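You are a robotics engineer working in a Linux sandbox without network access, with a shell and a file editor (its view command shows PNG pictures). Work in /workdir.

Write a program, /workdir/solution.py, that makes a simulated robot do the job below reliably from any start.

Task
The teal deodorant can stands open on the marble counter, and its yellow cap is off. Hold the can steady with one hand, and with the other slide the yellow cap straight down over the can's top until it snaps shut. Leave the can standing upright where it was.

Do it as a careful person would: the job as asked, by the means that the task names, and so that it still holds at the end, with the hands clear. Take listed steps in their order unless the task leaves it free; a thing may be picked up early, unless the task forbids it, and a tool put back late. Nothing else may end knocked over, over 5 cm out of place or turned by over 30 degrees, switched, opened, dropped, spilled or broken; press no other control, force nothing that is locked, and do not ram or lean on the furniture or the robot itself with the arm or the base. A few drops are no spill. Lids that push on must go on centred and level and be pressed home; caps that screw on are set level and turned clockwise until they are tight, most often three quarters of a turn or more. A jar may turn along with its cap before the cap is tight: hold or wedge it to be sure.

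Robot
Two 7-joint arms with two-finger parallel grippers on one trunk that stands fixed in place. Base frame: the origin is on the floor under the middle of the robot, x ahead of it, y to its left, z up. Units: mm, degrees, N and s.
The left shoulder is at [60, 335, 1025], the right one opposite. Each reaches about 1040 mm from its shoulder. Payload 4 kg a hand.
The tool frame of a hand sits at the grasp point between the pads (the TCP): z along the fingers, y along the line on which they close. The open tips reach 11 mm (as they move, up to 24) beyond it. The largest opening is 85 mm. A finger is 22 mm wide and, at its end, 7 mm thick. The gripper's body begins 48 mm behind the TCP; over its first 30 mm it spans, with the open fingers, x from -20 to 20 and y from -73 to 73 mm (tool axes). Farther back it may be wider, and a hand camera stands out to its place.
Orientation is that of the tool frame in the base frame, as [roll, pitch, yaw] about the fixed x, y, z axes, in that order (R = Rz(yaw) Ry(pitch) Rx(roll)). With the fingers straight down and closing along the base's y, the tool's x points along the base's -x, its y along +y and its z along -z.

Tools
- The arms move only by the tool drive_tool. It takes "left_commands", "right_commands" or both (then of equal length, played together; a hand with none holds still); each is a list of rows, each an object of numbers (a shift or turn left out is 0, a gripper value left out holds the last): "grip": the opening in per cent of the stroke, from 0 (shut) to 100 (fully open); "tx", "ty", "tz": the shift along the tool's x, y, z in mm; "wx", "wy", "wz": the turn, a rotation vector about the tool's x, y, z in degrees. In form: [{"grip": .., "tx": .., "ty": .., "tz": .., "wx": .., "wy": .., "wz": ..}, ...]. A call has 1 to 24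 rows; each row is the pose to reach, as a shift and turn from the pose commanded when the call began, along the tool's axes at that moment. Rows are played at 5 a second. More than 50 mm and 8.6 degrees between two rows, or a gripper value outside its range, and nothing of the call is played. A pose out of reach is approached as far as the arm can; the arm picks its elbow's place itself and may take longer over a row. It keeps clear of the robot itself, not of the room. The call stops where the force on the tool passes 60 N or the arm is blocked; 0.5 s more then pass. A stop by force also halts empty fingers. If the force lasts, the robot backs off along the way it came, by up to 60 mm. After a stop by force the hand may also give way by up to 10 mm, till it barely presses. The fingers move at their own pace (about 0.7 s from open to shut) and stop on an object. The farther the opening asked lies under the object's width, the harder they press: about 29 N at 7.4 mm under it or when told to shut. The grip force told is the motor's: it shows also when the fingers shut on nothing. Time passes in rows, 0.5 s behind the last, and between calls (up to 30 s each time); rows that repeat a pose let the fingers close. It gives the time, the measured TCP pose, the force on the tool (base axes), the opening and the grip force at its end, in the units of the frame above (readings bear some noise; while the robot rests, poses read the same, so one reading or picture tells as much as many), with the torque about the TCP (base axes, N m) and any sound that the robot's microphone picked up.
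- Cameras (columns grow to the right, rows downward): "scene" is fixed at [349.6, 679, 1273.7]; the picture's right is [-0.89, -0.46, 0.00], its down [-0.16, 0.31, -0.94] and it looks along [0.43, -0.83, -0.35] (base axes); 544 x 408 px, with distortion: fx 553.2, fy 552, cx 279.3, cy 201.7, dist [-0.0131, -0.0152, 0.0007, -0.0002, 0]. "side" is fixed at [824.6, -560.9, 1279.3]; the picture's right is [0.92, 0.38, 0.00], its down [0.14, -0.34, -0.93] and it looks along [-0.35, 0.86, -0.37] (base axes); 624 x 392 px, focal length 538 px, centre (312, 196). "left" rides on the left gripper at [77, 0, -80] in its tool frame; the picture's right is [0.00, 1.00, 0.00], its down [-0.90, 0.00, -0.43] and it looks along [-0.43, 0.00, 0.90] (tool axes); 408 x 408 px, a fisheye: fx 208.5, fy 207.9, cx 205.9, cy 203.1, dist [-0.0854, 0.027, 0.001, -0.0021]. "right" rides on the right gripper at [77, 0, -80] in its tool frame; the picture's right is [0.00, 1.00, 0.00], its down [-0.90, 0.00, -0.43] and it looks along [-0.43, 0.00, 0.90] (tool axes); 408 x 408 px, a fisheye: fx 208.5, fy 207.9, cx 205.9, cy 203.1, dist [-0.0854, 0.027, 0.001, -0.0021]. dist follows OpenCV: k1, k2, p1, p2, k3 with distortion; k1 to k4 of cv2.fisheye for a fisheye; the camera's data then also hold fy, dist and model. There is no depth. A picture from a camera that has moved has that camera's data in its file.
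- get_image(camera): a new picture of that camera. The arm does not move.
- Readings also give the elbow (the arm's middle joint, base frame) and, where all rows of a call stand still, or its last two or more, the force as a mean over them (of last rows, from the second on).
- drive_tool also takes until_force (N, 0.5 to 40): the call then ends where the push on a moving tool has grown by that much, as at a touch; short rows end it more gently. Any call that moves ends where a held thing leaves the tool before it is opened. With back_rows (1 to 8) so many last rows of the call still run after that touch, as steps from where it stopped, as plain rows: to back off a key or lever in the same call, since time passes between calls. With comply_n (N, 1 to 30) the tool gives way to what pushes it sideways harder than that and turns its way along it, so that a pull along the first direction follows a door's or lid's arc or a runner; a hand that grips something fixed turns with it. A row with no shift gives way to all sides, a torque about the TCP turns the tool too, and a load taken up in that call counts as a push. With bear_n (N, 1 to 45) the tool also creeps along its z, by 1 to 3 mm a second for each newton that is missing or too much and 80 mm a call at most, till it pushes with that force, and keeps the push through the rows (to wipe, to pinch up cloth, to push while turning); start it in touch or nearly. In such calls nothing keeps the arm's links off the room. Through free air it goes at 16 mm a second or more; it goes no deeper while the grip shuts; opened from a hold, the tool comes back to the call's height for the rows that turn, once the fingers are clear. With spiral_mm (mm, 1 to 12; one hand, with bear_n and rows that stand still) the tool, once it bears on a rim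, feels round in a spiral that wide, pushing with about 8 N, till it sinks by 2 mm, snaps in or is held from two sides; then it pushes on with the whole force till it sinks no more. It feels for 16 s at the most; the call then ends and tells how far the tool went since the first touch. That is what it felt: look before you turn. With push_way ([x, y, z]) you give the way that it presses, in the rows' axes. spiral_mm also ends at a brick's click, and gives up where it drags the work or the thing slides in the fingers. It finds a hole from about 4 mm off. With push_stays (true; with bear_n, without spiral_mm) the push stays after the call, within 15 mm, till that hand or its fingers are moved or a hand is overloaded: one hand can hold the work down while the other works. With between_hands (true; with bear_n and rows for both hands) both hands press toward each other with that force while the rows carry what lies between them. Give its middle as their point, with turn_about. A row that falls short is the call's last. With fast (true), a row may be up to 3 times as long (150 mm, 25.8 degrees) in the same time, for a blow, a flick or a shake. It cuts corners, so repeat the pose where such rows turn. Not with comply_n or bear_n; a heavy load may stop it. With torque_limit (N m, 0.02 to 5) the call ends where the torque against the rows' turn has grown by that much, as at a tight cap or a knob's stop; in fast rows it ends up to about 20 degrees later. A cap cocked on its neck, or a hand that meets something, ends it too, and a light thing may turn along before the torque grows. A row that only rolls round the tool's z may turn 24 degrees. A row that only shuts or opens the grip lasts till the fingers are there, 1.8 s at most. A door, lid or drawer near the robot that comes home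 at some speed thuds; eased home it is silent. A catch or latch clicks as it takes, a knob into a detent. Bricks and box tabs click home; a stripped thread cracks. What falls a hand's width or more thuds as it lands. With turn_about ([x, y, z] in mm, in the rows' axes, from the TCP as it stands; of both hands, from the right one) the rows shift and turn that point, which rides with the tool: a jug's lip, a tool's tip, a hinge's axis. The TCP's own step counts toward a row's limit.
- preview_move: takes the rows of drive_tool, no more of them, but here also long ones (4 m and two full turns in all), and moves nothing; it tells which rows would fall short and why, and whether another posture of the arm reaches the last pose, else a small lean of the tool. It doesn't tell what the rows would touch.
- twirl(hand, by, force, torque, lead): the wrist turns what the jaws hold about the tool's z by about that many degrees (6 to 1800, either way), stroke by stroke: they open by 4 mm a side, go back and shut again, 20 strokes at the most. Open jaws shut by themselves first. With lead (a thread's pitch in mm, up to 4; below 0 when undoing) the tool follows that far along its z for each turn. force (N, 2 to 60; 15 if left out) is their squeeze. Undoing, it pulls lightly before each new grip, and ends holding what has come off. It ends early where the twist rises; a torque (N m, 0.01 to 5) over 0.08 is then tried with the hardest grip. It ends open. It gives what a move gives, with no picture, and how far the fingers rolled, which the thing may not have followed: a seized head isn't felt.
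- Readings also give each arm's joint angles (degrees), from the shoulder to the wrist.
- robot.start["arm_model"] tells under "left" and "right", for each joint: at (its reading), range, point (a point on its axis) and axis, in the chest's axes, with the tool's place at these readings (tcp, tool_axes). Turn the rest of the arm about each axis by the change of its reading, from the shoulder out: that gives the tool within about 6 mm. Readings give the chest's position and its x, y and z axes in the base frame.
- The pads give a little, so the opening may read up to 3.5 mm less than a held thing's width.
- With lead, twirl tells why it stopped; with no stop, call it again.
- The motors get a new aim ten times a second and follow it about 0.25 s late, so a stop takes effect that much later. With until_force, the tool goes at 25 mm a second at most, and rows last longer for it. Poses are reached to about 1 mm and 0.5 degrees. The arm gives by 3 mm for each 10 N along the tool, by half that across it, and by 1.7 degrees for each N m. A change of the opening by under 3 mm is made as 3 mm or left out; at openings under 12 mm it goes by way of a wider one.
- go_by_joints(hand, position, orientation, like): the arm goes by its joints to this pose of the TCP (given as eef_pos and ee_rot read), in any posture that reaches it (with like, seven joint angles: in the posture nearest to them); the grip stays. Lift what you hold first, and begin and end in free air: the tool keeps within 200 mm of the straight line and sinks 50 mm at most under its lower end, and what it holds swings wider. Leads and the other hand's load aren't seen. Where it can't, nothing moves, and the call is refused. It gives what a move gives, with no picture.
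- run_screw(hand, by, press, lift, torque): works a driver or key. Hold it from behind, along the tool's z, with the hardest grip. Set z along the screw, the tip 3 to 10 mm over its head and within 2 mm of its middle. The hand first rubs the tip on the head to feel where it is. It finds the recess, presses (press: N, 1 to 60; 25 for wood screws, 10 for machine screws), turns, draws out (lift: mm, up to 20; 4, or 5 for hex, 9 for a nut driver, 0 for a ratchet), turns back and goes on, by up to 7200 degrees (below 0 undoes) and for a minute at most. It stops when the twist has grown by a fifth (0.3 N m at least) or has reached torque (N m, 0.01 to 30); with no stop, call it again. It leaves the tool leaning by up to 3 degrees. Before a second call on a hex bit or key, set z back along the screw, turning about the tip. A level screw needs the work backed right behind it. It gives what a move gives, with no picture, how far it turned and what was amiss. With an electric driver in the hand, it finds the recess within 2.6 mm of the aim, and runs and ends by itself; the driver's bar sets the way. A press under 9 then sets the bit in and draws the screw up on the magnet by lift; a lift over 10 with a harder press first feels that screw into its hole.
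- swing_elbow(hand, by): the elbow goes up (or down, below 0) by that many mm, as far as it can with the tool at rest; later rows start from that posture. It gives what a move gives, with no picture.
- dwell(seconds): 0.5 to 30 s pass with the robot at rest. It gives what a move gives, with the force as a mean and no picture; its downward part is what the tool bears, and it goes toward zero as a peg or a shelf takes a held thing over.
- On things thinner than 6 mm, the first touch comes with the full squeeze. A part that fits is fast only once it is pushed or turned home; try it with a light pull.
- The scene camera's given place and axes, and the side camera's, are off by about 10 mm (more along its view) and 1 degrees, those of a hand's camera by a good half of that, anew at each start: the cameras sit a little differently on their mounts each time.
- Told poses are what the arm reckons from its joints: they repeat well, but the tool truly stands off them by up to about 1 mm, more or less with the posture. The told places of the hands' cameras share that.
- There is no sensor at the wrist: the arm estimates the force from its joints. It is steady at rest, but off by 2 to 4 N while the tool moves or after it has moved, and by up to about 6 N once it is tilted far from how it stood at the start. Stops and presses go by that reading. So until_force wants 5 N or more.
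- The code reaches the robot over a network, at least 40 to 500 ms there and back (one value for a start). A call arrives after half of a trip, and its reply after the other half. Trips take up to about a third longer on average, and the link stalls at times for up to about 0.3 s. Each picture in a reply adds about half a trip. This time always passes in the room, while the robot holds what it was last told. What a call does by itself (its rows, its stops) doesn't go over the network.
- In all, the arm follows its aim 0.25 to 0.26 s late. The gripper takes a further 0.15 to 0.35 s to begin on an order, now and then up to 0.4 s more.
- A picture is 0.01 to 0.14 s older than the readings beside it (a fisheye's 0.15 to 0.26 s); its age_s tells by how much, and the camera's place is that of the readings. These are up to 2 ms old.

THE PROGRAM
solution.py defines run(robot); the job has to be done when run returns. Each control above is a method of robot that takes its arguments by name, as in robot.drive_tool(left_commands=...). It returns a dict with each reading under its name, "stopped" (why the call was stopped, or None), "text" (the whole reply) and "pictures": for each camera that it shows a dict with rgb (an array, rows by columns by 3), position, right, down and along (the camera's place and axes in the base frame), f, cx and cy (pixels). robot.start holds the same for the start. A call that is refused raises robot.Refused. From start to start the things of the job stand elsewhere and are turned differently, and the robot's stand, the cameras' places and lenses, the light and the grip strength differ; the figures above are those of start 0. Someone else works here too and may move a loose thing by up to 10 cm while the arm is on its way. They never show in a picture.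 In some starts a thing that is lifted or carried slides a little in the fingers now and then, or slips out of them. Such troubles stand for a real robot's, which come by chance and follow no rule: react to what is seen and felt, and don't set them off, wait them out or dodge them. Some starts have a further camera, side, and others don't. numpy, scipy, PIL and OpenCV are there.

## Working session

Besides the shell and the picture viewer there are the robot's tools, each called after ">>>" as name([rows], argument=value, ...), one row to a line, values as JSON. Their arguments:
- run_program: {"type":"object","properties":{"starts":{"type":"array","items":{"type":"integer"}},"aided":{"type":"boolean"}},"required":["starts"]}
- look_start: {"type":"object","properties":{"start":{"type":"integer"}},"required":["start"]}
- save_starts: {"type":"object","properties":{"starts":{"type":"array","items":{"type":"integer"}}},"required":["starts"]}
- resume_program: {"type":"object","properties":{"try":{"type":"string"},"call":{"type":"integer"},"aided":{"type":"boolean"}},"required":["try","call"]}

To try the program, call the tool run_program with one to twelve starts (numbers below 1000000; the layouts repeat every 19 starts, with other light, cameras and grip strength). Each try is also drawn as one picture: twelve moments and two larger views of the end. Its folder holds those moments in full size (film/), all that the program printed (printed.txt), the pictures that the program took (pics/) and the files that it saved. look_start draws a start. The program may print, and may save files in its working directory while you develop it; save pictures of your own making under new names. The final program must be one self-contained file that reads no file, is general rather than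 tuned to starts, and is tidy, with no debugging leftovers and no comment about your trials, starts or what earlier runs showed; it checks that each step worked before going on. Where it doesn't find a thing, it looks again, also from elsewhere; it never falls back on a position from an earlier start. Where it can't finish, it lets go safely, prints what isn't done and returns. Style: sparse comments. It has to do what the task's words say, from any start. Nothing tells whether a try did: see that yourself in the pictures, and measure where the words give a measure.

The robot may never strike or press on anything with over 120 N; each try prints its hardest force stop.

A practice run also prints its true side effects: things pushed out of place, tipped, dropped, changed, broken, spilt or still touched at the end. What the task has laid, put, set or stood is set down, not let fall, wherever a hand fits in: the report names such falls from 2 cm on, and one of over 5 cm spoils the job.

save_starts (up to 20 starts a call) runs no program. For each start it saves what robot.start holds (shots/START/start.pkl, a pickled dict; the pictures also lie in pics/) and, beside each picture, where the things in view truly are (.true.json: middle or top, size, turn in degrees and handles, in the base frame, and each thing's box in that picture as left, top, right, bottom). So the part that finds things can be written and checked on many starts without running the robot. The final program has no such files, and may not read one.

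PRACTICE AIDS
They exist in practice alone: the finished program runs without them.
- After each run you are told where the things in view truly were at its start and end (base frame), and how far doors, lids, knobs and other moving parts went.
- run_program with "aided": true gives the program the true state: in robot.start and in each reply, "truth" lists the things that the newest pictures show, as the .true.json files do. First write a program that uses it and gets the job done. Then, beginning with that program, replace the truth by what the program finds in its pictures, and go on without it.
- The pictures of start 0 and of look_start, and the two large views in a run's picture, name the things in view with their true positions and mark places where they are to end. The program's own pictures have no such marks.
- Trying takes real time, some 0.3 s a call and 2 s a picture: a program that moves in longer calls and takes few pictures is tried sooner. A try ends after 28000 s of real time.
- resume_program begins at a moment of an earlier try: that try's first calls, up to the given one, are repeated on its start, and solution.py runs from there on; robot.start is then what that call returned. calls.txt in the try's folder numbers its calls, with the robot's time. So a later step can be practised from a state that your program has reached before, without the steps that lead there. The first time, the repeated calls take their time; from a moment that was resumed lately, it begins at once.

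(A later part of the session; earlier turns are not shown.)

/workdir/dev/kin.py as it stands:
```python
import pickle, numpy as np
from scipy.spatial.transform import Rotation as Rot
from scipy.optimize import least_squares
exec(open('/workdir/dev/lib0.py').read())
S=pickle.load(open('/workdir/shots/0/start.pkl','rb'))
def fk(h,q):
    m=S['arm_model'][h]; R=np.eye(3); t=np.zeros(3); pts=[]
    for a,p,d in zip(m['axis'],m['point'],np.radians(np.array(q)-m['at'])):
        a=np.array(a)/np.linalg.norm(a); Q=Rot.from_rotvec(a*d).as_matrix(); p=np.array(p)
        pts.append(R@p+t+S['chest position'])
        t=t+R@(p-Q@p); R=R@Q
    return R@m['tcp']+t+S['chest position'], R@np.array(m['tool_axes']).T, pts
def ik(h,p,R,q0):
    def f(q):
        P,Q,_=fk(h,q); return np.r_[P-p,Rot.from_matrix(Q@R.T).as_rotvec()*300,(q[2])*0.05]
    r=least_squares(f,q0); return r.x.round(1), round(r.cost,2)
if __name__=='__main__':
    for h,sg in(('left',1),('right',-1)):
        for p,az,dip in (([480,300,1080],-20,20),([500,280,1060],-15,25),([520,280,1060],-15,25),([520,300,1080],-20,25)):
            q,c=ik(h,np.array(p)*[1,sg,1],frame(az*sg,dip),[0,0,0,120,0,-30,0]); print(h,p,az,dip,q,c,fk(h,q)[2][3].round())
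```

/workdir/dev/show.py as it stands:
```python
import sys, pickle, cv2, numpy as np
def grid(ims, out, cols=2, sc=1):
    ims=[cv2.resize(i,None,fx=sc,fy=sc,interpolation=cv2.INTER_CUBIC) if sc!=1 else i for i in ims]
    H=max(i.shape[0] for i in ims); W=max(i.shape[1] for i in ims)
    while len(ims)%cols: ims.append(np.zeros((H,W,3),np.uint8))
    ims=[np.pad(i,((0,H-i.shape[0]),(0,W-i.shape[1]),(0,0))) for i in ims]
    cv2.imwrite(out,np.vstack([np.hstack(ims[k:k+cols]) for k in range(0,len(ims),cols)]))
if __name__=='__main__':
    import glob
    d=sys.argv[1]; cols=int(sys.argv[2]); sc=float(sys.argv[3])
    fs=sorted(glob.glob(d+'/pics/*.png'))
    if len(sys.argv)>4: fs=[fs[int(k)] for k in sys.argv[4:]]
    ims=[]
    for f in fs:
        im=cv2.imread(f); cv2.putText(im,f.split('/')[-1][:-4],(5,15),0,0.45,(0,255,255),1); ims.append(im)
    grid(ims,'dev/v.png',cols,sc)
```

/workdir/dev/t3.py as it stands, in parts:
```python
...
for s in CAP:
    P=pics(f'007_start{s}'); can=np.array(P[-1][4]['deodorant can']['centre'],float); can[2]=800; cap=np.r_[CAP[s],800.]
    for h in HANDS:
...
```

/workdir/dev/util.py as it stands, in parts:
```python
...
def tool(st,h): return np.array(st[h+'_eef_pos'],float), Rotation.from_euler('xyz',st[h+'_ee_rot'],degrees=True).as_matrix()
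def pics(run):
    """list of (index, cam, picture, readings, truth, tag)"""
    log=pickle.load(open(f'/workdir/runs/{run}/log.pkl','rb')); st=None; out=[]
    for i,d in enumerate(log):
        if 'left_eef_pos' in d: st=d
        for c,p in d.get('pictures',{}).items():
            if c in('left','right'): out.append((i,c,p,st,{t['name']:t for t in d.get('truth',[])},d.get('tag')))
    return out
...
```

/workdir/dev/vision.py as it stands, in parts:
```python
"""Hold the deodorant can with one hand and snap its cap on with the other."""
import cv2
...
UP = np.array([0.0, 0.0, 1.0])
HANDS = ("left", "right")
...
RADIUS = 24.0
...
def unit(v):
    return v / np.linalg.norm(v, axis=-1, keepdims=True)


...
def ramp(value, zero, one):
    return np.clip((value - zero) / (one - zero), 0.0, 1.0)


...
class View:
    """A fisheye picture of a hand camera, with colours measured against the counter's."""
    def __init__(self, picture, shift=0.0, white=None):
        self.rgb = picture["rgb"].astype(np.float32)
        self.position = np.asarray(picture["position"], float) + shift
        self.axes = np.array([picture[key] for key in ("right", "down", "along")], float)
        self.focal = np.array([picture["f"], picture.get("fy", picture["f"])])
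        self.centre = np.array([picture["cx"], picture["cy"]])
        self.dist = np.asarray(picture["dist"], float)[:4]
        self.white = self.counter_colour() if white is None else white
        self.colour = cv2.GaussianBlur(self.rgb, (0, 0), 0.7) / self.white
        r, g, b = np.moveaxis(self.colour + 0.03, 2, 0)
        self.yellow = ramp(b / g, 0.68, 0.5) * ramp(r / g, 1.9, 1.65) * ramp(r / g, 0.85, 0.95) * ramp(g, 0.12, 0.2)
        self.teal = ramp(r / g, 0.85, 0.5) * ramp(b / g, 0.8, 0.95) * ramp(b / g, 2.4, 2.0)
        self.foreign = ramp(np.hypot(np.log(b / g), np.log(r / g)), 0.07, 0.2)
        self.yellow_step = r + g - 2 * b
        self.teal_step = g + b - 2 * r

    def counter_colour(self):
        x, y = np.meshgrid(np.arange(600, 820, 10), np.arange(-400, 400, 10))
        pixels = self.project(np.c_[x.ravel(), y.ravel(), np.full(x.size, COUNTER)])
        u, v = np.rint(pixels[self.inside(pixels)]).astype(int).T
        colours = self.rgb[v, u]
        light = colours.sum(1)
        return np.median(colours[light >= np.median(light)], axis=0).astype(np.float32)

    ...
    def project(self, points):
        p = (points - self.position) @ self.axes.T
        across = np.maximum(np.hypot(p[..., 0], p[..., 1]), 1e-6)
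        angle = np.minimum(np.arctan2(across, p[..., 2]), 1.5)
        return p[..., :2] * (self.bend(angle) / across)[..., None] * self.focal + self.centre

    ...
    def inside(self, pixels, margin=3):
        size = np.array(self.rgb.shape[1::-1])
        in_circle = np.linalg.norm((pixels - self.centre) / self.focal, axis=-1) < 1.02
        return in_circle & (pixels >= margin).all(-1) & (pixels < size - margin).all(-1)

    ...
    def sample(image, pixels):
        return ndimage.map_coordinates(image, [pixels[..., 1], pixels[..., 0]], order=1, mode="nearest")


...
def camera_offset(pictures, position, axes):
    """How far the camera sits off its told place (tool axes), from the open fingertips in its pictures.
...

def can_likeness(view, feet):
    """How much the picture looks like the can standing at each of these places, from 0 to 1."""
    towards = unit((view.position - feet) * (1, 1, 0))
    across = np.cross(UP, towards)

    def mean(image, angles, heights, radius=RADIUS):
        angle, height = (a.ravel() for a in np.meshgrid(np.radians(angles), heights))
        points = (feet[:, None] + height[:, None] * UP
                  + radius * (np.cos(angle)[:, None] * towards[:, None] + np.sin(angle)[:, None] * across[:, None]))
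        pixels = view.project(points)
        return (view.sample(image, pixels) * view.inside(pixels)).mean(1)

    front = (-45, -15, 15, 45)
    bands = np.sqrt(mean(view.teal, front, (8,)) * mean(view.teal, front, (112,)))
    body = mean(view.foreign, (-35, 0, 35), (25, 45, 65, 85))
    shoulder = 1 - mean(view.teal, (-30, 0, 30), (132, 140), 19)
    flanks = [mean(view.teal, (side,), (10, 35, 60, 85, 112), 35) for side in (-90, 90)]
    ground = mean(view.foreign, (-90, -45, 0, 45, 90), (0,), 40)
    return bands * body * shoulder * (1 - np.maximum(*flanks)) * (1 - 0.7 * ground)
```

View /workdir/dev/v.png

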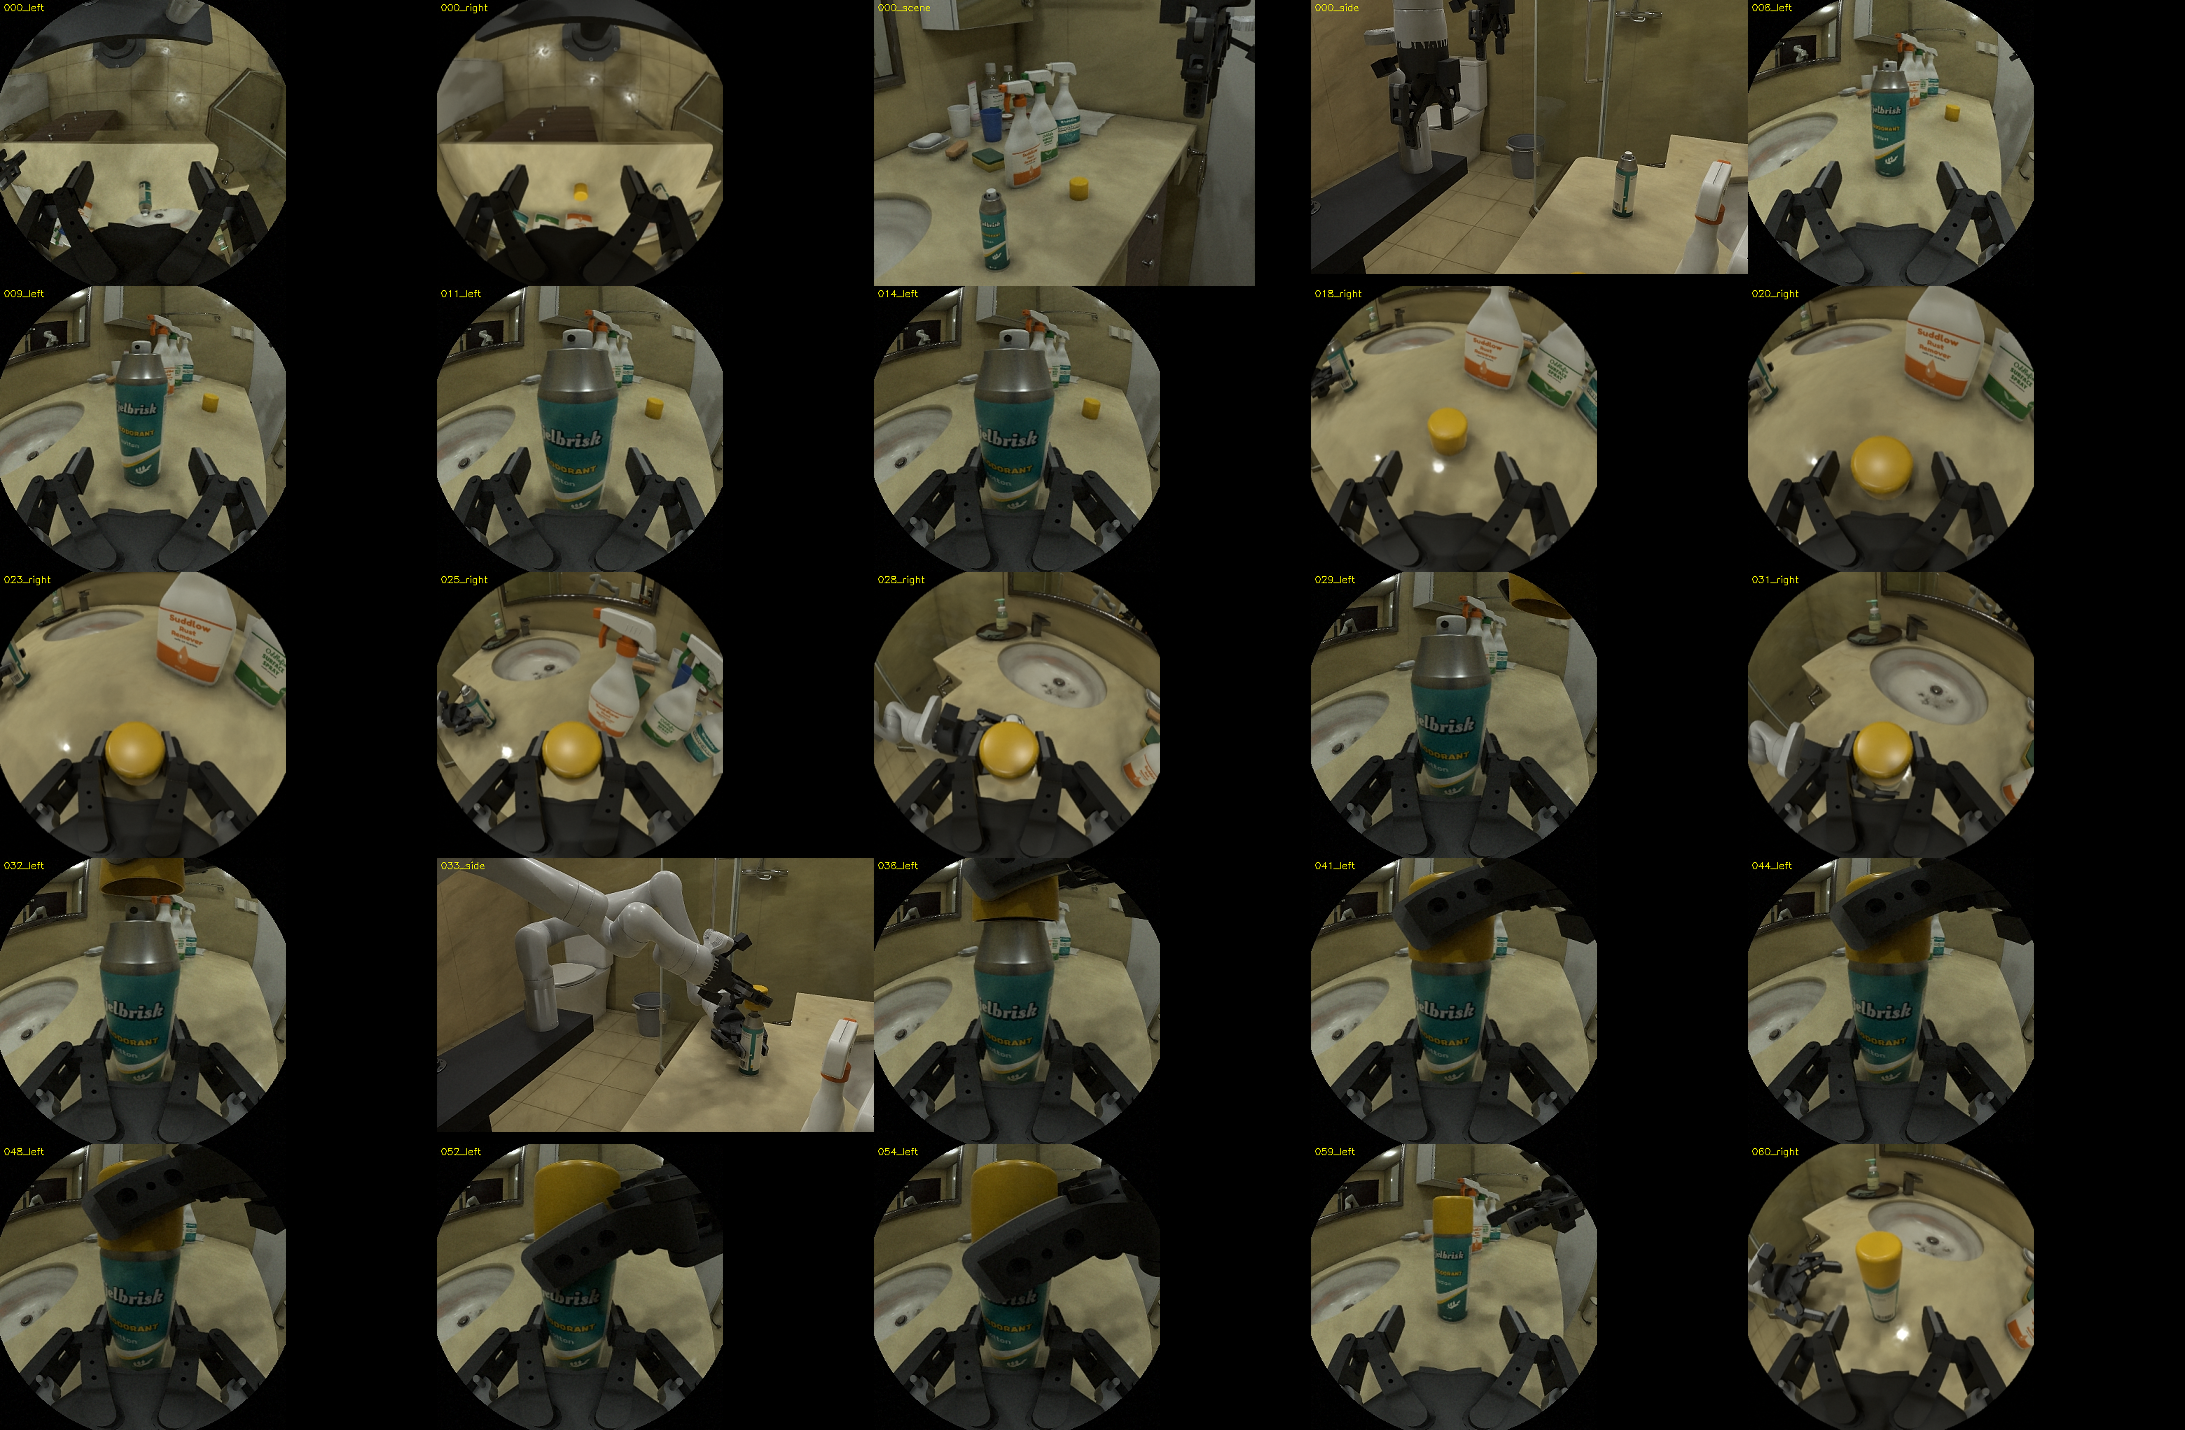

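```bash
cd /workdir/dev; cat > t5.py <<'E'
from kin import *
np.set_printoptions(precision=0,suppress=True,linewidth=200)
for s in range(19):
    T=pickle.load(open(f'/workdir/shots/{s}/start.pkl','rb'))
    print(s,*[np.array(T[h+k]) for h in('left','right') for k in('_eef_pos','_joint angles')])
print(S['arm_model']['left']['range'])
for q in ([-10,15,-5,100,48,15,55],[-35,19,0,128,95,-65,-50],[-10,15,0,100,0,45,55],[-15,15,0,105,60,-10,55]):
  for h in ('left','right'):
    p,R,_=fk(h,q); print(h,q,p,Rot.from_matrix(R).as_euler('xyz',degrees=True),R[:,2]*100,R[:,0]*100)
E
python3 t5.py; cat ../runs/007_start16/printed.txt | tail -5; python3 - <<'E'
import pickle
log=pickle.load(open('/workdir/runs/007_start12/log.pkl','rb'))
for d in log[1:3]: print(d['text'])
print(log[0].keys())
E
```

```text
0 [ 412.  206. 1150.] [  2.   9. -21.  78.   3.  93. 157.] [ 451.  -86. 1066.] [ 17.  23. -23.  76.   9.  83. 141.]
1 [ 357.  118. 1149.] [ 28.   7.  -8.  80.   1.  93. 144.] [ 380. -259. 1169.] [-53.  19. -91.  80.  20. 100. 145.]
2 [ 345.  151. 1185.] [ 30.   4.  -3.  77.   0.  99. 148.] [ 345. -150. 1167.] [ 11.   4. -23.  80.   2.  96. 146.]
3 [ 420.  188. 1130.] [  3.  11. -23.  79.   4.  90. 154.] [ 367.  -84. 1155.] [ 38.  11.  -1.  74.   0.  95. 141.]
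4 [ 424.  179. 1096.] [  1.  13. -28.  84.   6.  84. 151.] [ 355. -124. 1184.] [ 30.   7.  -5.  74.   1.  99. 145.]
5 [ 429.  166. 1132.] [  6.  14. -25.  76.   6.  91. 150.] [ 415. -198. 1143.] [-21.  15. -56.  78.  12.  93. 147.]
6 [ 432.  158. 1115.] [  6.  15. -25.  78.   6.  88. 149.] [ 336. -168. 1178.] [ 19.   2. -11.  81.   0.  98. 150.]
7 [ 344.  153. 1172.] [ 26.   3.  -6.  80.   0.  97. 148.] [ 406. -215. 1129.] [-33.  17. -69.  82.  16.  91. 145.]
8 [ 434.  154. 1091.] [ -0.  17. -36.  81.  10.  85. 145.] [ 428. -169. 1146.] [ -1.  15. -34.  74.   8.  94. 148.]
9 [ 424.  340. 1128.] [115. -20.  94.  86.  20.  92. 160.] [ 449. -101. 1105.] [ 14.  21. -26.  72.   9.  89. 142.]
10 [ 339.  164. 1195.] [ 31.   2.   0.  77.   0. 101. 149.] [ 348. -145. 1165.] [ 18.   4. -17.  80.   1.  95. 146.]
11 [ 441.  131. 1086.] [  6.  19. -31.  79.  10.  85. 144.] [ 411. -207. 1101.] [-31.  19. -70.  86.  18.  87. 142.]
12 [ 428.  167. 1147.] [  0.  15. -32.  73.   8.  94. 149.] [ 422. -180. 1129.] [ -4.  14. -35.  78.   8.  91. 150.]
13 [ 377.  263. 1174.] [  2.   2. -10.  81.   0.  97. 168.] [ 370.  -70. 1149.] [ 38.  13.  -3.  73.   0.  94. 140.]
14 [ 357.  121. 1190.] [ 34.   7.  -1.  72.   0. 100. 145.] [ 438. -139. 1098.] [  0.  19. -38.  78.  12.  87. 142.]
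15 [ 420.  186. 1143.] [  8.  11. -17.  77.   3.  92. 155.] [ 363.  -97. 1164.] [ 36.  10.  -2.  74.   0.  96. 142.]
16 [ 384.  253. 1130.] [ -3.   3. -17.  88.   1.  89. 166.] [ 360. -109. 1144.] [ 34.   8.  -2.  80.   0.  92. 143.]
17 [ 402.  224. 1097.] [-16.   9. -39.  90.   6.  84. 157.] [ 366.  -88. 1155.] [ 36.  10.  -2.  75.   0.  95. 141.]
18 [ 396.  234. 1115.] [-37.  12. -65.  87.  11.  87. 152.] [ 441. -131. 1065.] [ -2.  22. -43.  82.  15.  82. 139.]
[[-175.0, 175.0], [-126.0, 126.0], [-175.0, 175.0], [2.0, 145.0], [-175.0, 175.0], [-117.0, 117.0], [-175.0, 175.0]]
left [-10, 15, -5, 100, 48, 15, 55] [ 693.  448. 1123.] [-126.   15.  -83.] [ 78.  25. -57.] [ 12. -96. -26.]
right [-10, 15, -5, 100, 48, 15, 55] [ 693. -448. 1123.] [126.  15.  83.] [ 78. -25. -57.] [ 12.  96. -26.]
left [-35, 19, 0, 128, 95, -65, -50] [ 515.  306. 1036.] [151. -63. -13.] [ 65. -65. -40.] [ 44. -10.  89.]
right [-35, 19, 0, 128, 95, -65, -50] [ 515. -306. 1036.] [-151.  -63.   13.] [ 65.  65. -40.] [44. 10. 89.]
left [-10, 15, 0, 100, 0, 45, 55] [ 552.  416. 1007.] [-163.  -11.  -47.] [ 34.   6. -94.] [ 67. -71.  20.]
right [-10, 15, 0, 100, 0, 45, 55] [ 552. -415. 1007.] [163. -11.  47.] [ 34.  -6. -94.] [67. 71. 20.]
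left [-15, 15, 0, 105, 60, -10, 55] [ 708.  454. 1145.] [-116.   19.  -93.] [ 90.   9. -42.] [ -6. -95. -32.]
right [-15, 15, 0, 105, 60, -10, 55] [ 708. -454. 1145.] [116.  19.  93.] [ 90.  -9. -42.] [ -6.  95. -32.]
           ~~~~~~~~~~~~^^
Refused: it found no way there; nothing moved
clock: 12.3
left_eef_pos: [540.2, 330.3, 1060.3]
left_ee_rot: [-179.8, -70.0, -40.3]
left_contact_force: [0.8, -2.5, -1.4]
left_ft_torque: [-0.06, -0.3, 0.17]
left_finger_gap: 85.3
left_grip_force: 0.1
left_joint angles: [-45.9, 19.7, -12.1, 125.2, 92.1, -61.6, -38.2]
left_elbow: [154.1, 434.9, 1421.0]
right_eef_pos: [422.1, -180.5, 1129.4]
right_ee_rot: [180.0, 0.0, -179.8]
right_contact_force: [0.4, 0.3, -0.6]
right_ft_torque: [0.01, 0.04, 0.02]
right_finger_gap: 85.3
right_grip_force: 0.2
right_joint angles: [-4.3, 13.5, -35.2, 78.3, 7.7, 90.6, 150.1]
right_elbow: [153.9, -344.0, 1434.9]
chest position: [-0.1, -0.2, 1024.8]
chest axes: [[1.0, 0.0, 0.0], [0.0, 1.0, 0.0], [0.0, 0.0, 1.0]]
clock: 24.6
left_eef_pos: [540.3, 330.1, 1060.3]
left_ee_rot: [-179.8, -70.0, -40.4]
left_contact_force: [1.2, -2.2, -2.0]
left_ft_torque: [-0.2, -0.3, 0.16]
left_finger_gap: 85.3
left_grip_force: 0.1
left_joint angles: [-45.9, 19.7, -12.1, 125.2, 92.1, -61.6, -38.2]
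left_elbow: [154.1, 434.9, 1421.0]
right_eef_pos: [539.8, -329.9, 1060.0]
right_ee_rot: [179.5, -70.0, 40.4]
right_contact_force: [0.7, 0.0, -1.2]
right_ft_torque: [0.8, -0.26, 0.1]
right_finger_gap: 85.3
right_grip_force: 0.1
right_joint angles: [-43.6, 19.3, -9.3, 125.7, 91.3, -62.4, -37.6]
right_elbow: [155.8, -429.0, 1422.0]
chest position: [-0.1, -0.2, 1024.8]
chest axes: [[1.0, 0.0, 0.0], [0.0, 1.0, 0.0], [0.0, 0.0, 1.0]]
dict_keys(['stopped', 'text', 'clock', 'left_eef_pos', 'left_ee_rot', 'left_contact_force', 'left_ft_torque', 'left_finger_gap', 'left_grip_force', 'left_joint angles', 'left_elbow', 'right_eef_pos', 'right_ee_rot', 'right_contact_force', 'right_ft_torque', 'right_finger_gap', 'right_grip_force', 'right_joint angles', 'right_elbow', 'chest position', 'chest axes', 'truth', 'pictures', 'arm_model', 'tag', 'call'])
```

```bash
cd /workdir/dev; cat > t4.py <<'E'
from util import *; from vision import *
np.set_printoptions(precision=1,suppress=True,linewidth=200)
ims=[]
for s in (1,7,10,11,12,13,14,17,21):
  for h in HANDS:
    P=pics(f'007_start{s}'); can=np.array(P[-1][4]['deodorant can']['centre'],float); can[2]=800
    pp=[p for p in P if p[1]==h]
    off=camera_offset([p[2] for p in pp],*tool(pp[-1][3],h)); p=pp[-1]
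    v=View(p[2],tool(p[3],h)[1]@off)
    # rectified view: plane through the can axis facing the camera
    t=unit((v.position-can)*(1,1,0)); a=np.cross(UP,t)
    u,z=np.meshgrid(np.arange(-60,60,.5),np.arange(200,-50,-.5))
    px=v.project(can+u[...,None]*a+z[...,None]*UP).astype(np.float32)
    im=cv2.remap(np.clip(v.rgb/v.white*200,0,255)[...,::-1].astype(np.uint8),px[...,0],px[...,1],cv2.INTER_CUBIC)
    cv2.putText(im,f'{s}{h[0]}',(3,15),0,.5,(0,0,255)); ims.append(im)
grid(ims,'v.png',9,0.85)
E
python3 t4.py
```

```text
(no output)
```

View /workdir/dev/v.png

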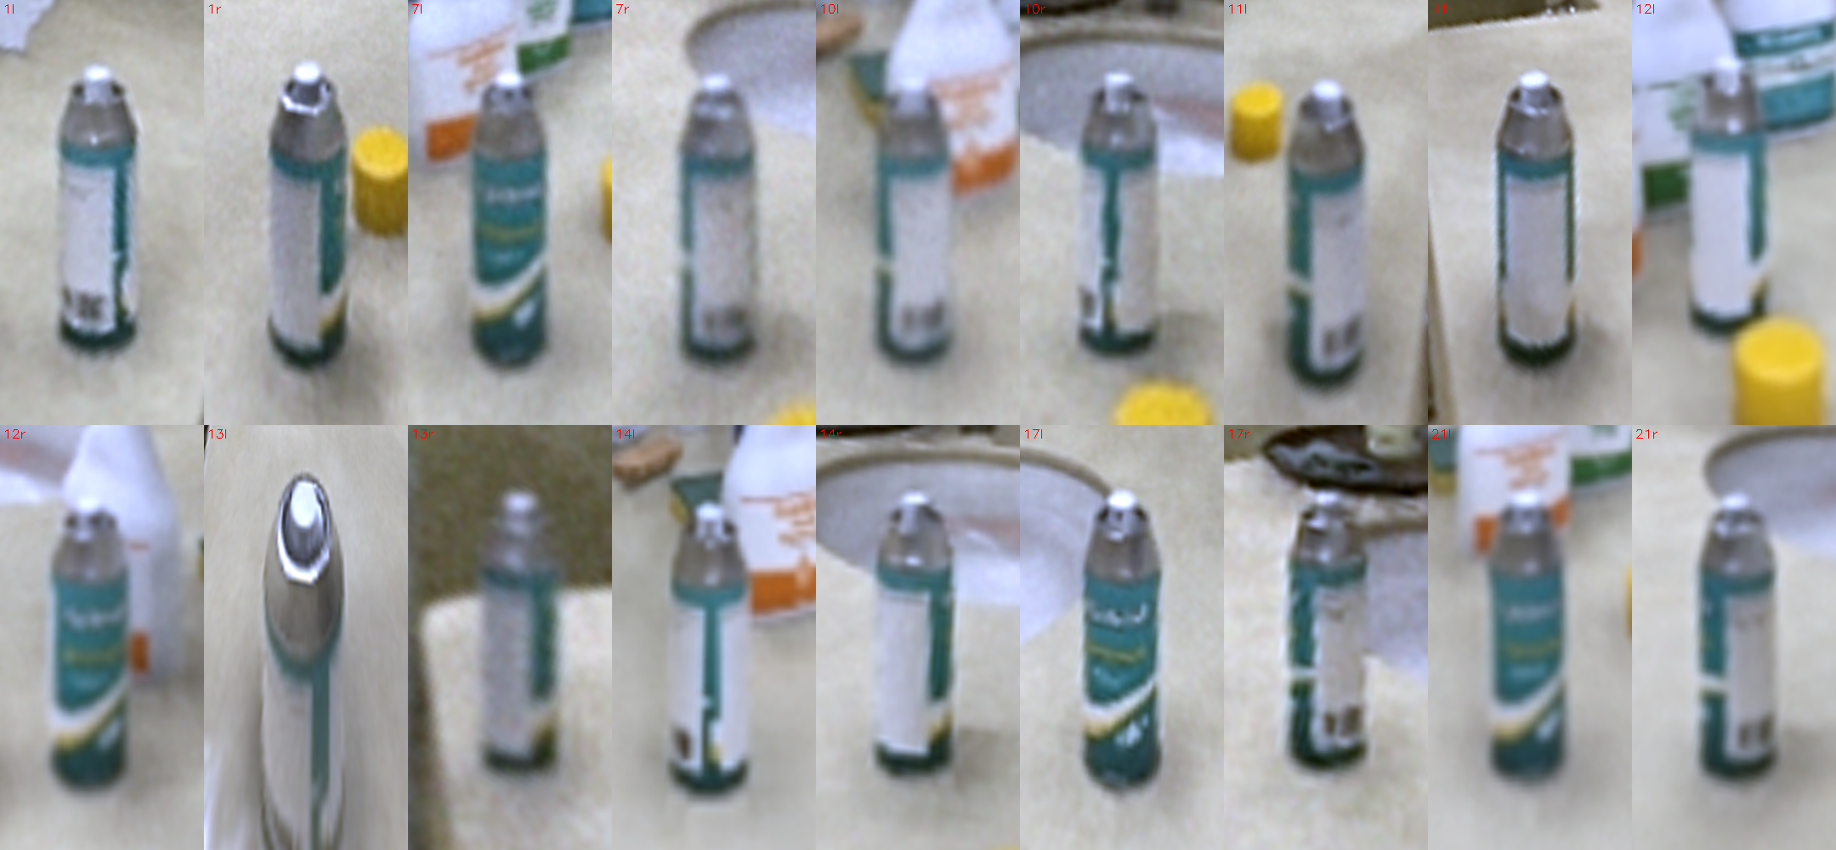

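```bash
cd /workdir/dev; cat > t6.py <<'E'
from util import *; from vision import *
np.set_printoptions(precision=2,suppress=True,linewidth=220)
def samp(v,can,angles,heights,radius=23):
    t=unit((v.position-can)*(1,1,0)); a=np.cross(UP,t)
    an,h=(k.ravel() for k in np.meshgrid(np.radians(angles),heights))
    px=v.project(can+h[:,None]*UP+radius*(np.cos(an)[:,None]*t+np.sin(an)[:,None]*a))
    c=np.array([v.sample(v.colour[...,k],px) for k in range(3)]).mean(1)
    return np.array([c.mean(),c[0]/c[1],c[2]/c[1]])
for s in (1,7,10,11,12,13,14,17,21):
  for h in HANDS:
    P=pics(f'007_start{s}'); can=np.array(P[-1][4]['deodorant can']['centre'],float); can[2]=800
    pp=[p for p in P if p[1]==h]
    off=camera_offset([p[2] for p in pp],*tool(pp[-1][3],h)); p=pp[-1]
    v=View(p[2],tool(p[3],h)[1]@off)
    top=min((samp(v,can,(-40,0,40),(z,)) for z in range(100,124,2)),key=lambda c:c[1])
    bot=min((samp(v,can,(-40,0,40),(z,)) for z in range(-6,16,2)),key=lambda c:c[0])
    print(s,h[0],v.white.round(),'top',top,'bot',bot,'cone',samp(v,can,(-30,0,30),(132,138),20),'mid',samp(v,can,(-40,0,40),(40,60,80)),'ground',samp(v,can,(-80,-40,0,40,80),(0,),40))
E
python3 t6.py
```

```text
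1 l [157. 149. 113.] top [0.52 0.63 1.14] bot [0.33 0.79 1.  ] cone [0.59 0.99 1.06] mid [0.84 0.94 1.1 ] ground [0.89 1.   0.98]
1 r [154. 145. 109.] top [0.41 0.62 1.1 ] bot [0.33 0.88 0.95] cone [0.5  0.99 1.06] mid [0.68 0.93 1.05] ground [0.8  1.01 0.98]
7 l [148. 139. 103.] top [0.46 0.54 1.1 ] bot [0.31 0.7  1.02] cone [0.53 1.   1.02] mid [0.54 0.78 0.98] ground [0.87 1.   1.  ]
7 r [164. 148. 107.] top [0.47 0.71 1.11] bot [0.34 0.86 0.98] cone [0.58 0.97 1.11] mid [0.77 0.96 1.06] ground [0.81 1.   0.98]
10 l [171. 163. 126.] top [0.53 0.74 1.1 ] bot [0.42 0.86 1.02] cone [0.53 0.99 1.05] mid [0.84 0.95 1.08] ground [0.87 1.   1.  ]
10 r [164. 152. 116.] top [0.47 0.67 1.11] bot [0.3  0.81 0.96] cone [0.57 0.97 1.1 ] mid [0.79 0.95 1.07] ground [0.77 1.02 0.93]
11 l [118. 104.  72.] top [0.42 0.63 1.07] bot [0.28 0.83 0.92] cone [0.52 1.   1.03] mid [0.68 0.91 1.06] ground [0.78 1.01 0.99]
11 r [148. 127.  89.] top [0.42 0.6  1.12] bot [0.26 0.88 0.84] cone [0.52 1.   1.06] mid [0.73 0.97 1.07] ground [0.73 1.02 0.98]
12 l [185. 168. 119.] top [0.58 0.68 1.15] bot [0.69 1.07 0.62] cone [0.65 0.93 1.13] mid [0.87 0.95 1.09] ground [0.84 1.09 0.64]
12 r [183. 163. 110.] top [0.54 0.67 1.14] bot [0.37 0.79 1.  ] cone [0.61 0.99 1.08] mid [0.56 0.84 0.99] ground [0.85 1.01 0.99]
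13 l [158. 144. 104.] top [0.48 0.84 1.04] bot [0.51 0.99 0.98] cone [0.48 1.02 0.98] mid [0.75 0.99 1.04] ground [0.82 1.01 1.01]
13 r [163. 148. 108.] top [0.43 0.77 1.08] bot [0.4  0.93 0.96] cone [0.56 1.   1.09] mid [0.69 0.95 1.06] ground [0.77 1.02 0.99]
14 l [202. 172. 125.] top [0.53 0.67 1.09] bot [0.35 0.82 0.97] cone [0.53 1.01 1.03] mid [0.84 0.91 1.1 ] ground [0.87 1.   0.99]
14 r [204. 186. 138.] top [0.49 0.65 1.08] bot [0.3  0.81 0.94] cone [0.63 0.98 1.07] mid [0.79 0.94 1.06] ground [0.83 1.   0.98]
17 l [180. 162. 116.] top [0.49 0.54 1.15] bot [0.35 0.78 1.01] cone [0.51 1.01 1.05] mid [0.57 0.77 0.99] ground [0.93 1.   0.99]
17 r [178. 158. 111.] top [0.43 0.67 1.06] bot [0.3  0.86 0.85] cone [0.55 0.98 1.09] mid [0.65 0.93 1.02] ground [0.92 1.   0.98]
21 l [174. 164. 123.] top [0.47 0.58 1.12] bot [0.4  0.85 1.03] cone [0.5  1.   1.04] mid [0.56 0.8  1.  ] ground [0.9 1.  1. ]
21 r [170. 160. 116.] top [0.43 0.66 1.09] bot [0.3  0.82 0.95] cone [0.53 0.99 1.07] mid [0.72 0.93 1.05] ground [0.84 1.01 0.99]
```

```bash
cd /workdir/dev; cp vision.py vision_old.py; python3 - <<'E'
s=open('vision.py').read()
a=s.index("        r, g, b = np.moveaxis(self.colour + 0.03, 2, 0)"); b=s.index("    def counter_colour")
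s=s[:a]+'''        r, g, b = np.moveaxis(self.colour + 0.03, 2, 0)
        light = self.colour.mean(2)
        self.yellow = ramp(b / g, 0.68, 0.5) * ramp(r / g, 1.9, 1.65) * ramp(r / g, 0.85, 0.95) * ramp(g, 0.12, 0.2)
        self.teal = ramp(r / g, 0.92, 0.7) * ramp(b / g, 0.85, 1.0) * ramp(b / g, 1.9, 1.6)
        self.dark = ramp(light, 0.68, 0.42)
        self.grey = ramp(np.abs(np.log(r / g)), 0.18, 0.08) * ramp(light, 0.95, 0.72) * ramp(light, 0.15, 0.3)
        self.bare = np.maximum(ramp(np.abs(np.log(r / g)), 0.15, 0.06) * ramp(light, 0.45, 0.65), self.yellow)

'''+s[b:]
a=s.index("def can_likeness")
s=s[:a]+'''def can_likeness(view, feet):
    """How much the picture looks like the can standing at each of these places, from 0 to 1."""
    towards = unit((view.position - feet) * (1, 1, 0))
    across = np.cross(UP, towards)

    def mean(image, angles, heights, radius=RADIUS - 1):
        angle, height = (a.ravel() for a in np.meshgrid(np.radians(angles), heights))
        points = (feet[:, None] + height[:, None] * UP
                  + radius * (np.cos(angle)[:, None] * towards[:, None] + np.sin(angle)[:, None] * across[:, None]))
        pixels = view.project(points)
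        return (view.sample(image, pixels) * view.inside(pixels)).mean(1)

    front = (-45, -15, 15, 45)
    foot = mean(np.maximum(view.dark, 0.7 * view.yellow), front, (4,))
    band = mean(view.teal, front, (112,))
    shoulder = mean(view.grey, (-35, 0, 35), (130, 138), 19)
    flanks = np.maximum(*(mean(view.teal, (side,), (60, 85, 112), 34) for side in (-90, 90)))
    ground = mean(view.bare, (-90, -45, 0, 45, 90), (0,), 40)
    return foot * band * shoulder * (1 - flanks) * ground ** 2
'''
open('vision.py','w').write(s)
E
cat > t3.py <<'E'
from util import *; from vision import *
import time
np.set_printoptions(precision=1,suppress=True,linewidth=200)
x,y=np.meshgrid(np.arange(500,980,4.),np.arange(-520,520,4.),indexing='ij'); feet=np.stack([x.ravel(),y.ravel(),np.full(x.size,800.)],1)
for s in (1,7,10,11,12,13,14,17,21):
    P=pics(f'007_start{s}'); can=np.array(P[-1][4]['deodorant can']['centre'],float); can[2]=800
    line=f'{s}'
    for h in HANDS:
        pp=[p for p in P if p[1]==h]
        off=camera_offset([p[2] for p in pp],*tool(pp[-1][3],h))
        for p in pp[::-1]:
            v=View(p[2],tool(p[3],h)[1]@off)
            t=time.time(); L=can_likeness(v,feet); t=time.time()-t
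            near=np.linalg.norm(feet-can,axis=1)<35; k=np.argmax(L*near); k2=np.argmax(L*~(np.linalg.norm(feet-can,axis=1)<60))
            line+=f' | {h[0]} {L[k]:.2f} {(feet[k]-can)[:2]} f {L[k2]:.2f}{feet[k2][:2].astype(int)}'
    print(line)
print(t)
E
python3 t3.py
```

```text
1 | l 0.99 [  9. -12.] f 0.01[616  16] | l 0.00 [-171. -408.] f 0.01[ 876 -180] | r 0.90 [5. 4.] f 0.04[ 816 -392] | r 0.82 [-3.  0.] f 0.01[976 496]
7 | l 0.96 [ 3. -5.] f 0.01[792 -52] | l 0.73 [3. 3.] f 0.00[ 848 -304] | r 0.78 [3. 3.] f 0.11[ 796 -368] | r 0.00 [-233. -561.] f 0.02[ 880 -132]
10 | l 0.72 [7. 1.] f 0.02[836 -56] | l 0.39 [3. 1.] f 0.01[ 920 -152] | r 0.90 [3. 5.] f 0.06[832   8] | r 0.69 [ 7. -3.] f 0.00[976 -92]
11 | l 0.84 [-2.  5.] f 0.02[580  80] | l 0.57 [ 2. -3.] f 0.00[536  40] | r 0.91 [2. 5.] f 0.06[ 796 -436] | r 0.45 [-2.  5.] f 0.03[ 876 -184]
12 | l 0.69 [ 19. -22.] f 0.04[776 -56] | l 0.09 [-9.  2.] f 0.00[708 -32] | r 0.93 [-1. 10.] f 0.00[ 932 -108] | r 0.78 [-1. -6.] f 0.07[912 -92]
13 | l 0.26 [ 1. -1.] f 0.02[912   0] | l 0.59 [ 1. -5.] f 0.00[528 276] | r 0.70 [ 9. 11.] f 0.05[ 788 -352] | r 0.46 [ 1. -1.] f 0.05[892 -88]
14 | l 0.86 [3. 2.] f 0.02[976  12] | l 0.65 [ 7. -2.] f 0.01[ 864 -104] | r 0.97 [ 7. 10.] f 0.01[ 976 -156] | r 0.32 [-1. -6.] f 0.01[720  36]
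17 | l 0.92 [10. -5.] f 0.02[964 -60] | l 0.70 [6. 3.] f 0.02[ 896 -336] | r 0.89 [10. 15.] f 0.03[ 940 -148] | r 0.06 [18. -9.] f 0.03[ 944 -140]
21 | l 0.96 [10. -7.] f 0.02[ 884 -164] | l 0.75 [2. 1.] f 0.01[ 844 -108] | r 0.83 [6. 5.] f 0.01[ 976 -144] | r 0.69 [-6.  5.] f 0.04[ 964 -132]
0.1682891845703125
```

```bash
cd /workdir/dev; python3 - <<'E'
from util import *; from vision import *
P=pics('003_start0'); s0=pickle.load(open('/workdir/shots/0/start.pkl','rb'))
ims=[]
for i,h,p,st,T,tag in P:
    print(i,h,tag,st[h+'_eef_pos'],st['right_eef_pos'],T.get('lid',{}).get('centre'),T.get('deodorant can',{}).get('centre'))
def crop(k,x0,y0,x1,y1,sc,g=1.5):
    im=P[k][2]['rgb'][y0:y1,x0:x1,::-1].astype(float)*g
    return cv2.resize(np.clip(im,0,255).astype(np.uint8),None,fx=sc,fy=sc,interpolation=cv2.INTER_CUBIC)
L=[k for k,p in enumerate(P) if p[1]=='left']; R=[k for k,p in enumerate(P) if p[1]=='right']
ims=[crop(L[1],130,60,280,300,3),crop(L[5],130,0,280,240,3),crop(L[6],130,0,280,240,3),crop(L[-1],130,60,280,300,3)]
grid(ims,'v.png',4)
E
```

```text
4 left pre [681.8, 287.4, 865.5] [479.9, -250.5, 1080.4] [710.0, -80.0, 821.0] [733.0, 214.0, 877.0]
6 left pre2 [707.5, 250.7, 861.3] [479.9, -250.5, 1080.3] [710.0, -80.0, 821.0] [733.0, 214.0, 877.0]
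8 left at [733.3, 214.2, 858.7] [480.0, -250.4, 1080.3] [710.0, -80.0, 821.0] [733.0, 214.0, 877.0]
10 left held [733.1, 214.4, 859.2] [479.9, -250.3, 1080.3] [710.0, -80.0, 821.0] [733.0, 214.0, 877.0]
13 right pre [655.0, -105.8, 860.4] [655.0, -105.8, 860.4] [710.0, -80.0, 821.0] [733.0, 214.0, 877.0]
15 right at [710.3, -79.1, 825.9] [710.3, -79.1, 825.9] [710.0, -80.0, 821.0] [733.0, 214.0, 877.0]
17 right held [710.0, -79.3, 826.3] [710.0, -79.3, 826.3] [711.0, -81.0, 821.0] [733.0, 214.0, 877.0]
19 right lifted [710.5, -80.8, 1000.8] [710.5, -80.8, 1000.8] [711.0, -82.0, 995.0] [733.0, 214.0, 877.0]
21 right near [686.7, 176.3, 997.9] [686.7, 176.3, 997.9] [688.0, 175.0, 992.0] [734.0, 214.0, 877.0]
22 left near [733.1, 214.5, 859.2] [686.7, 176.3, 997.9] [688.0, 175.0, 993.0] [734.0, 214.0, 877.0]
24 right over [732.5, 213.7, 989.7] [732.5, 213.7, 989.7] [734.0, 213.0, 984.0] [733.0, 214.0, 877.0]
25 left over [733.1, 214.5, 859.2] [732.5, 213.7, 989.7] [734.0, 213.0, 985.0] [734.0, 214.0, 877.0]
28 left 170 [733.1, 214.5, 859.2] [732.9, 213.7, 970.2] [734.0, 213.0, 965.0] [734.0, 214.0, 877.0]
32 left 150 [733.2, 214.5, 859.2] [732.9, 215.0, 950.5] [734.0, 214.0, 945.0] [734.0, 214.0, 877.0]
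35 left 144 [733.1, 214.4, 859.2] [732.8, 214.8, 950.1] [734.0, 214.0, 945.0] [734.0, 214.0, 877.0]
38 left 138 [733.5, 214.5, 859.2] [733.4, 215.3, 948.7] [734.0, 214.0, 944.0] [734.0, 214.0, 877.0]
41 left 132 [732.5, 213.1, 859.1] [732.4, 214.5, 928.0] [733.0, 213.0, 944.0] [733.0, 213.0, 877.0]
43 left open [733.2, 214.7, 859.5] [732.8, 215.1, 927.2] [734.0, 214.0, 944.0] [734.0, 214.0, 877.0]
47 left end [681.3, 288.3, 866.6] [680.6, 164.1, 943.0] [733.0, 214.0, 944.0] [733.0, 214.0, 877.0]
48 right end [680.6, 164.1, 943.0] [680.6, 164.1, 943.0] [733.0, 214.0, 944.0] [733.0, 214.0, 877.0]
```

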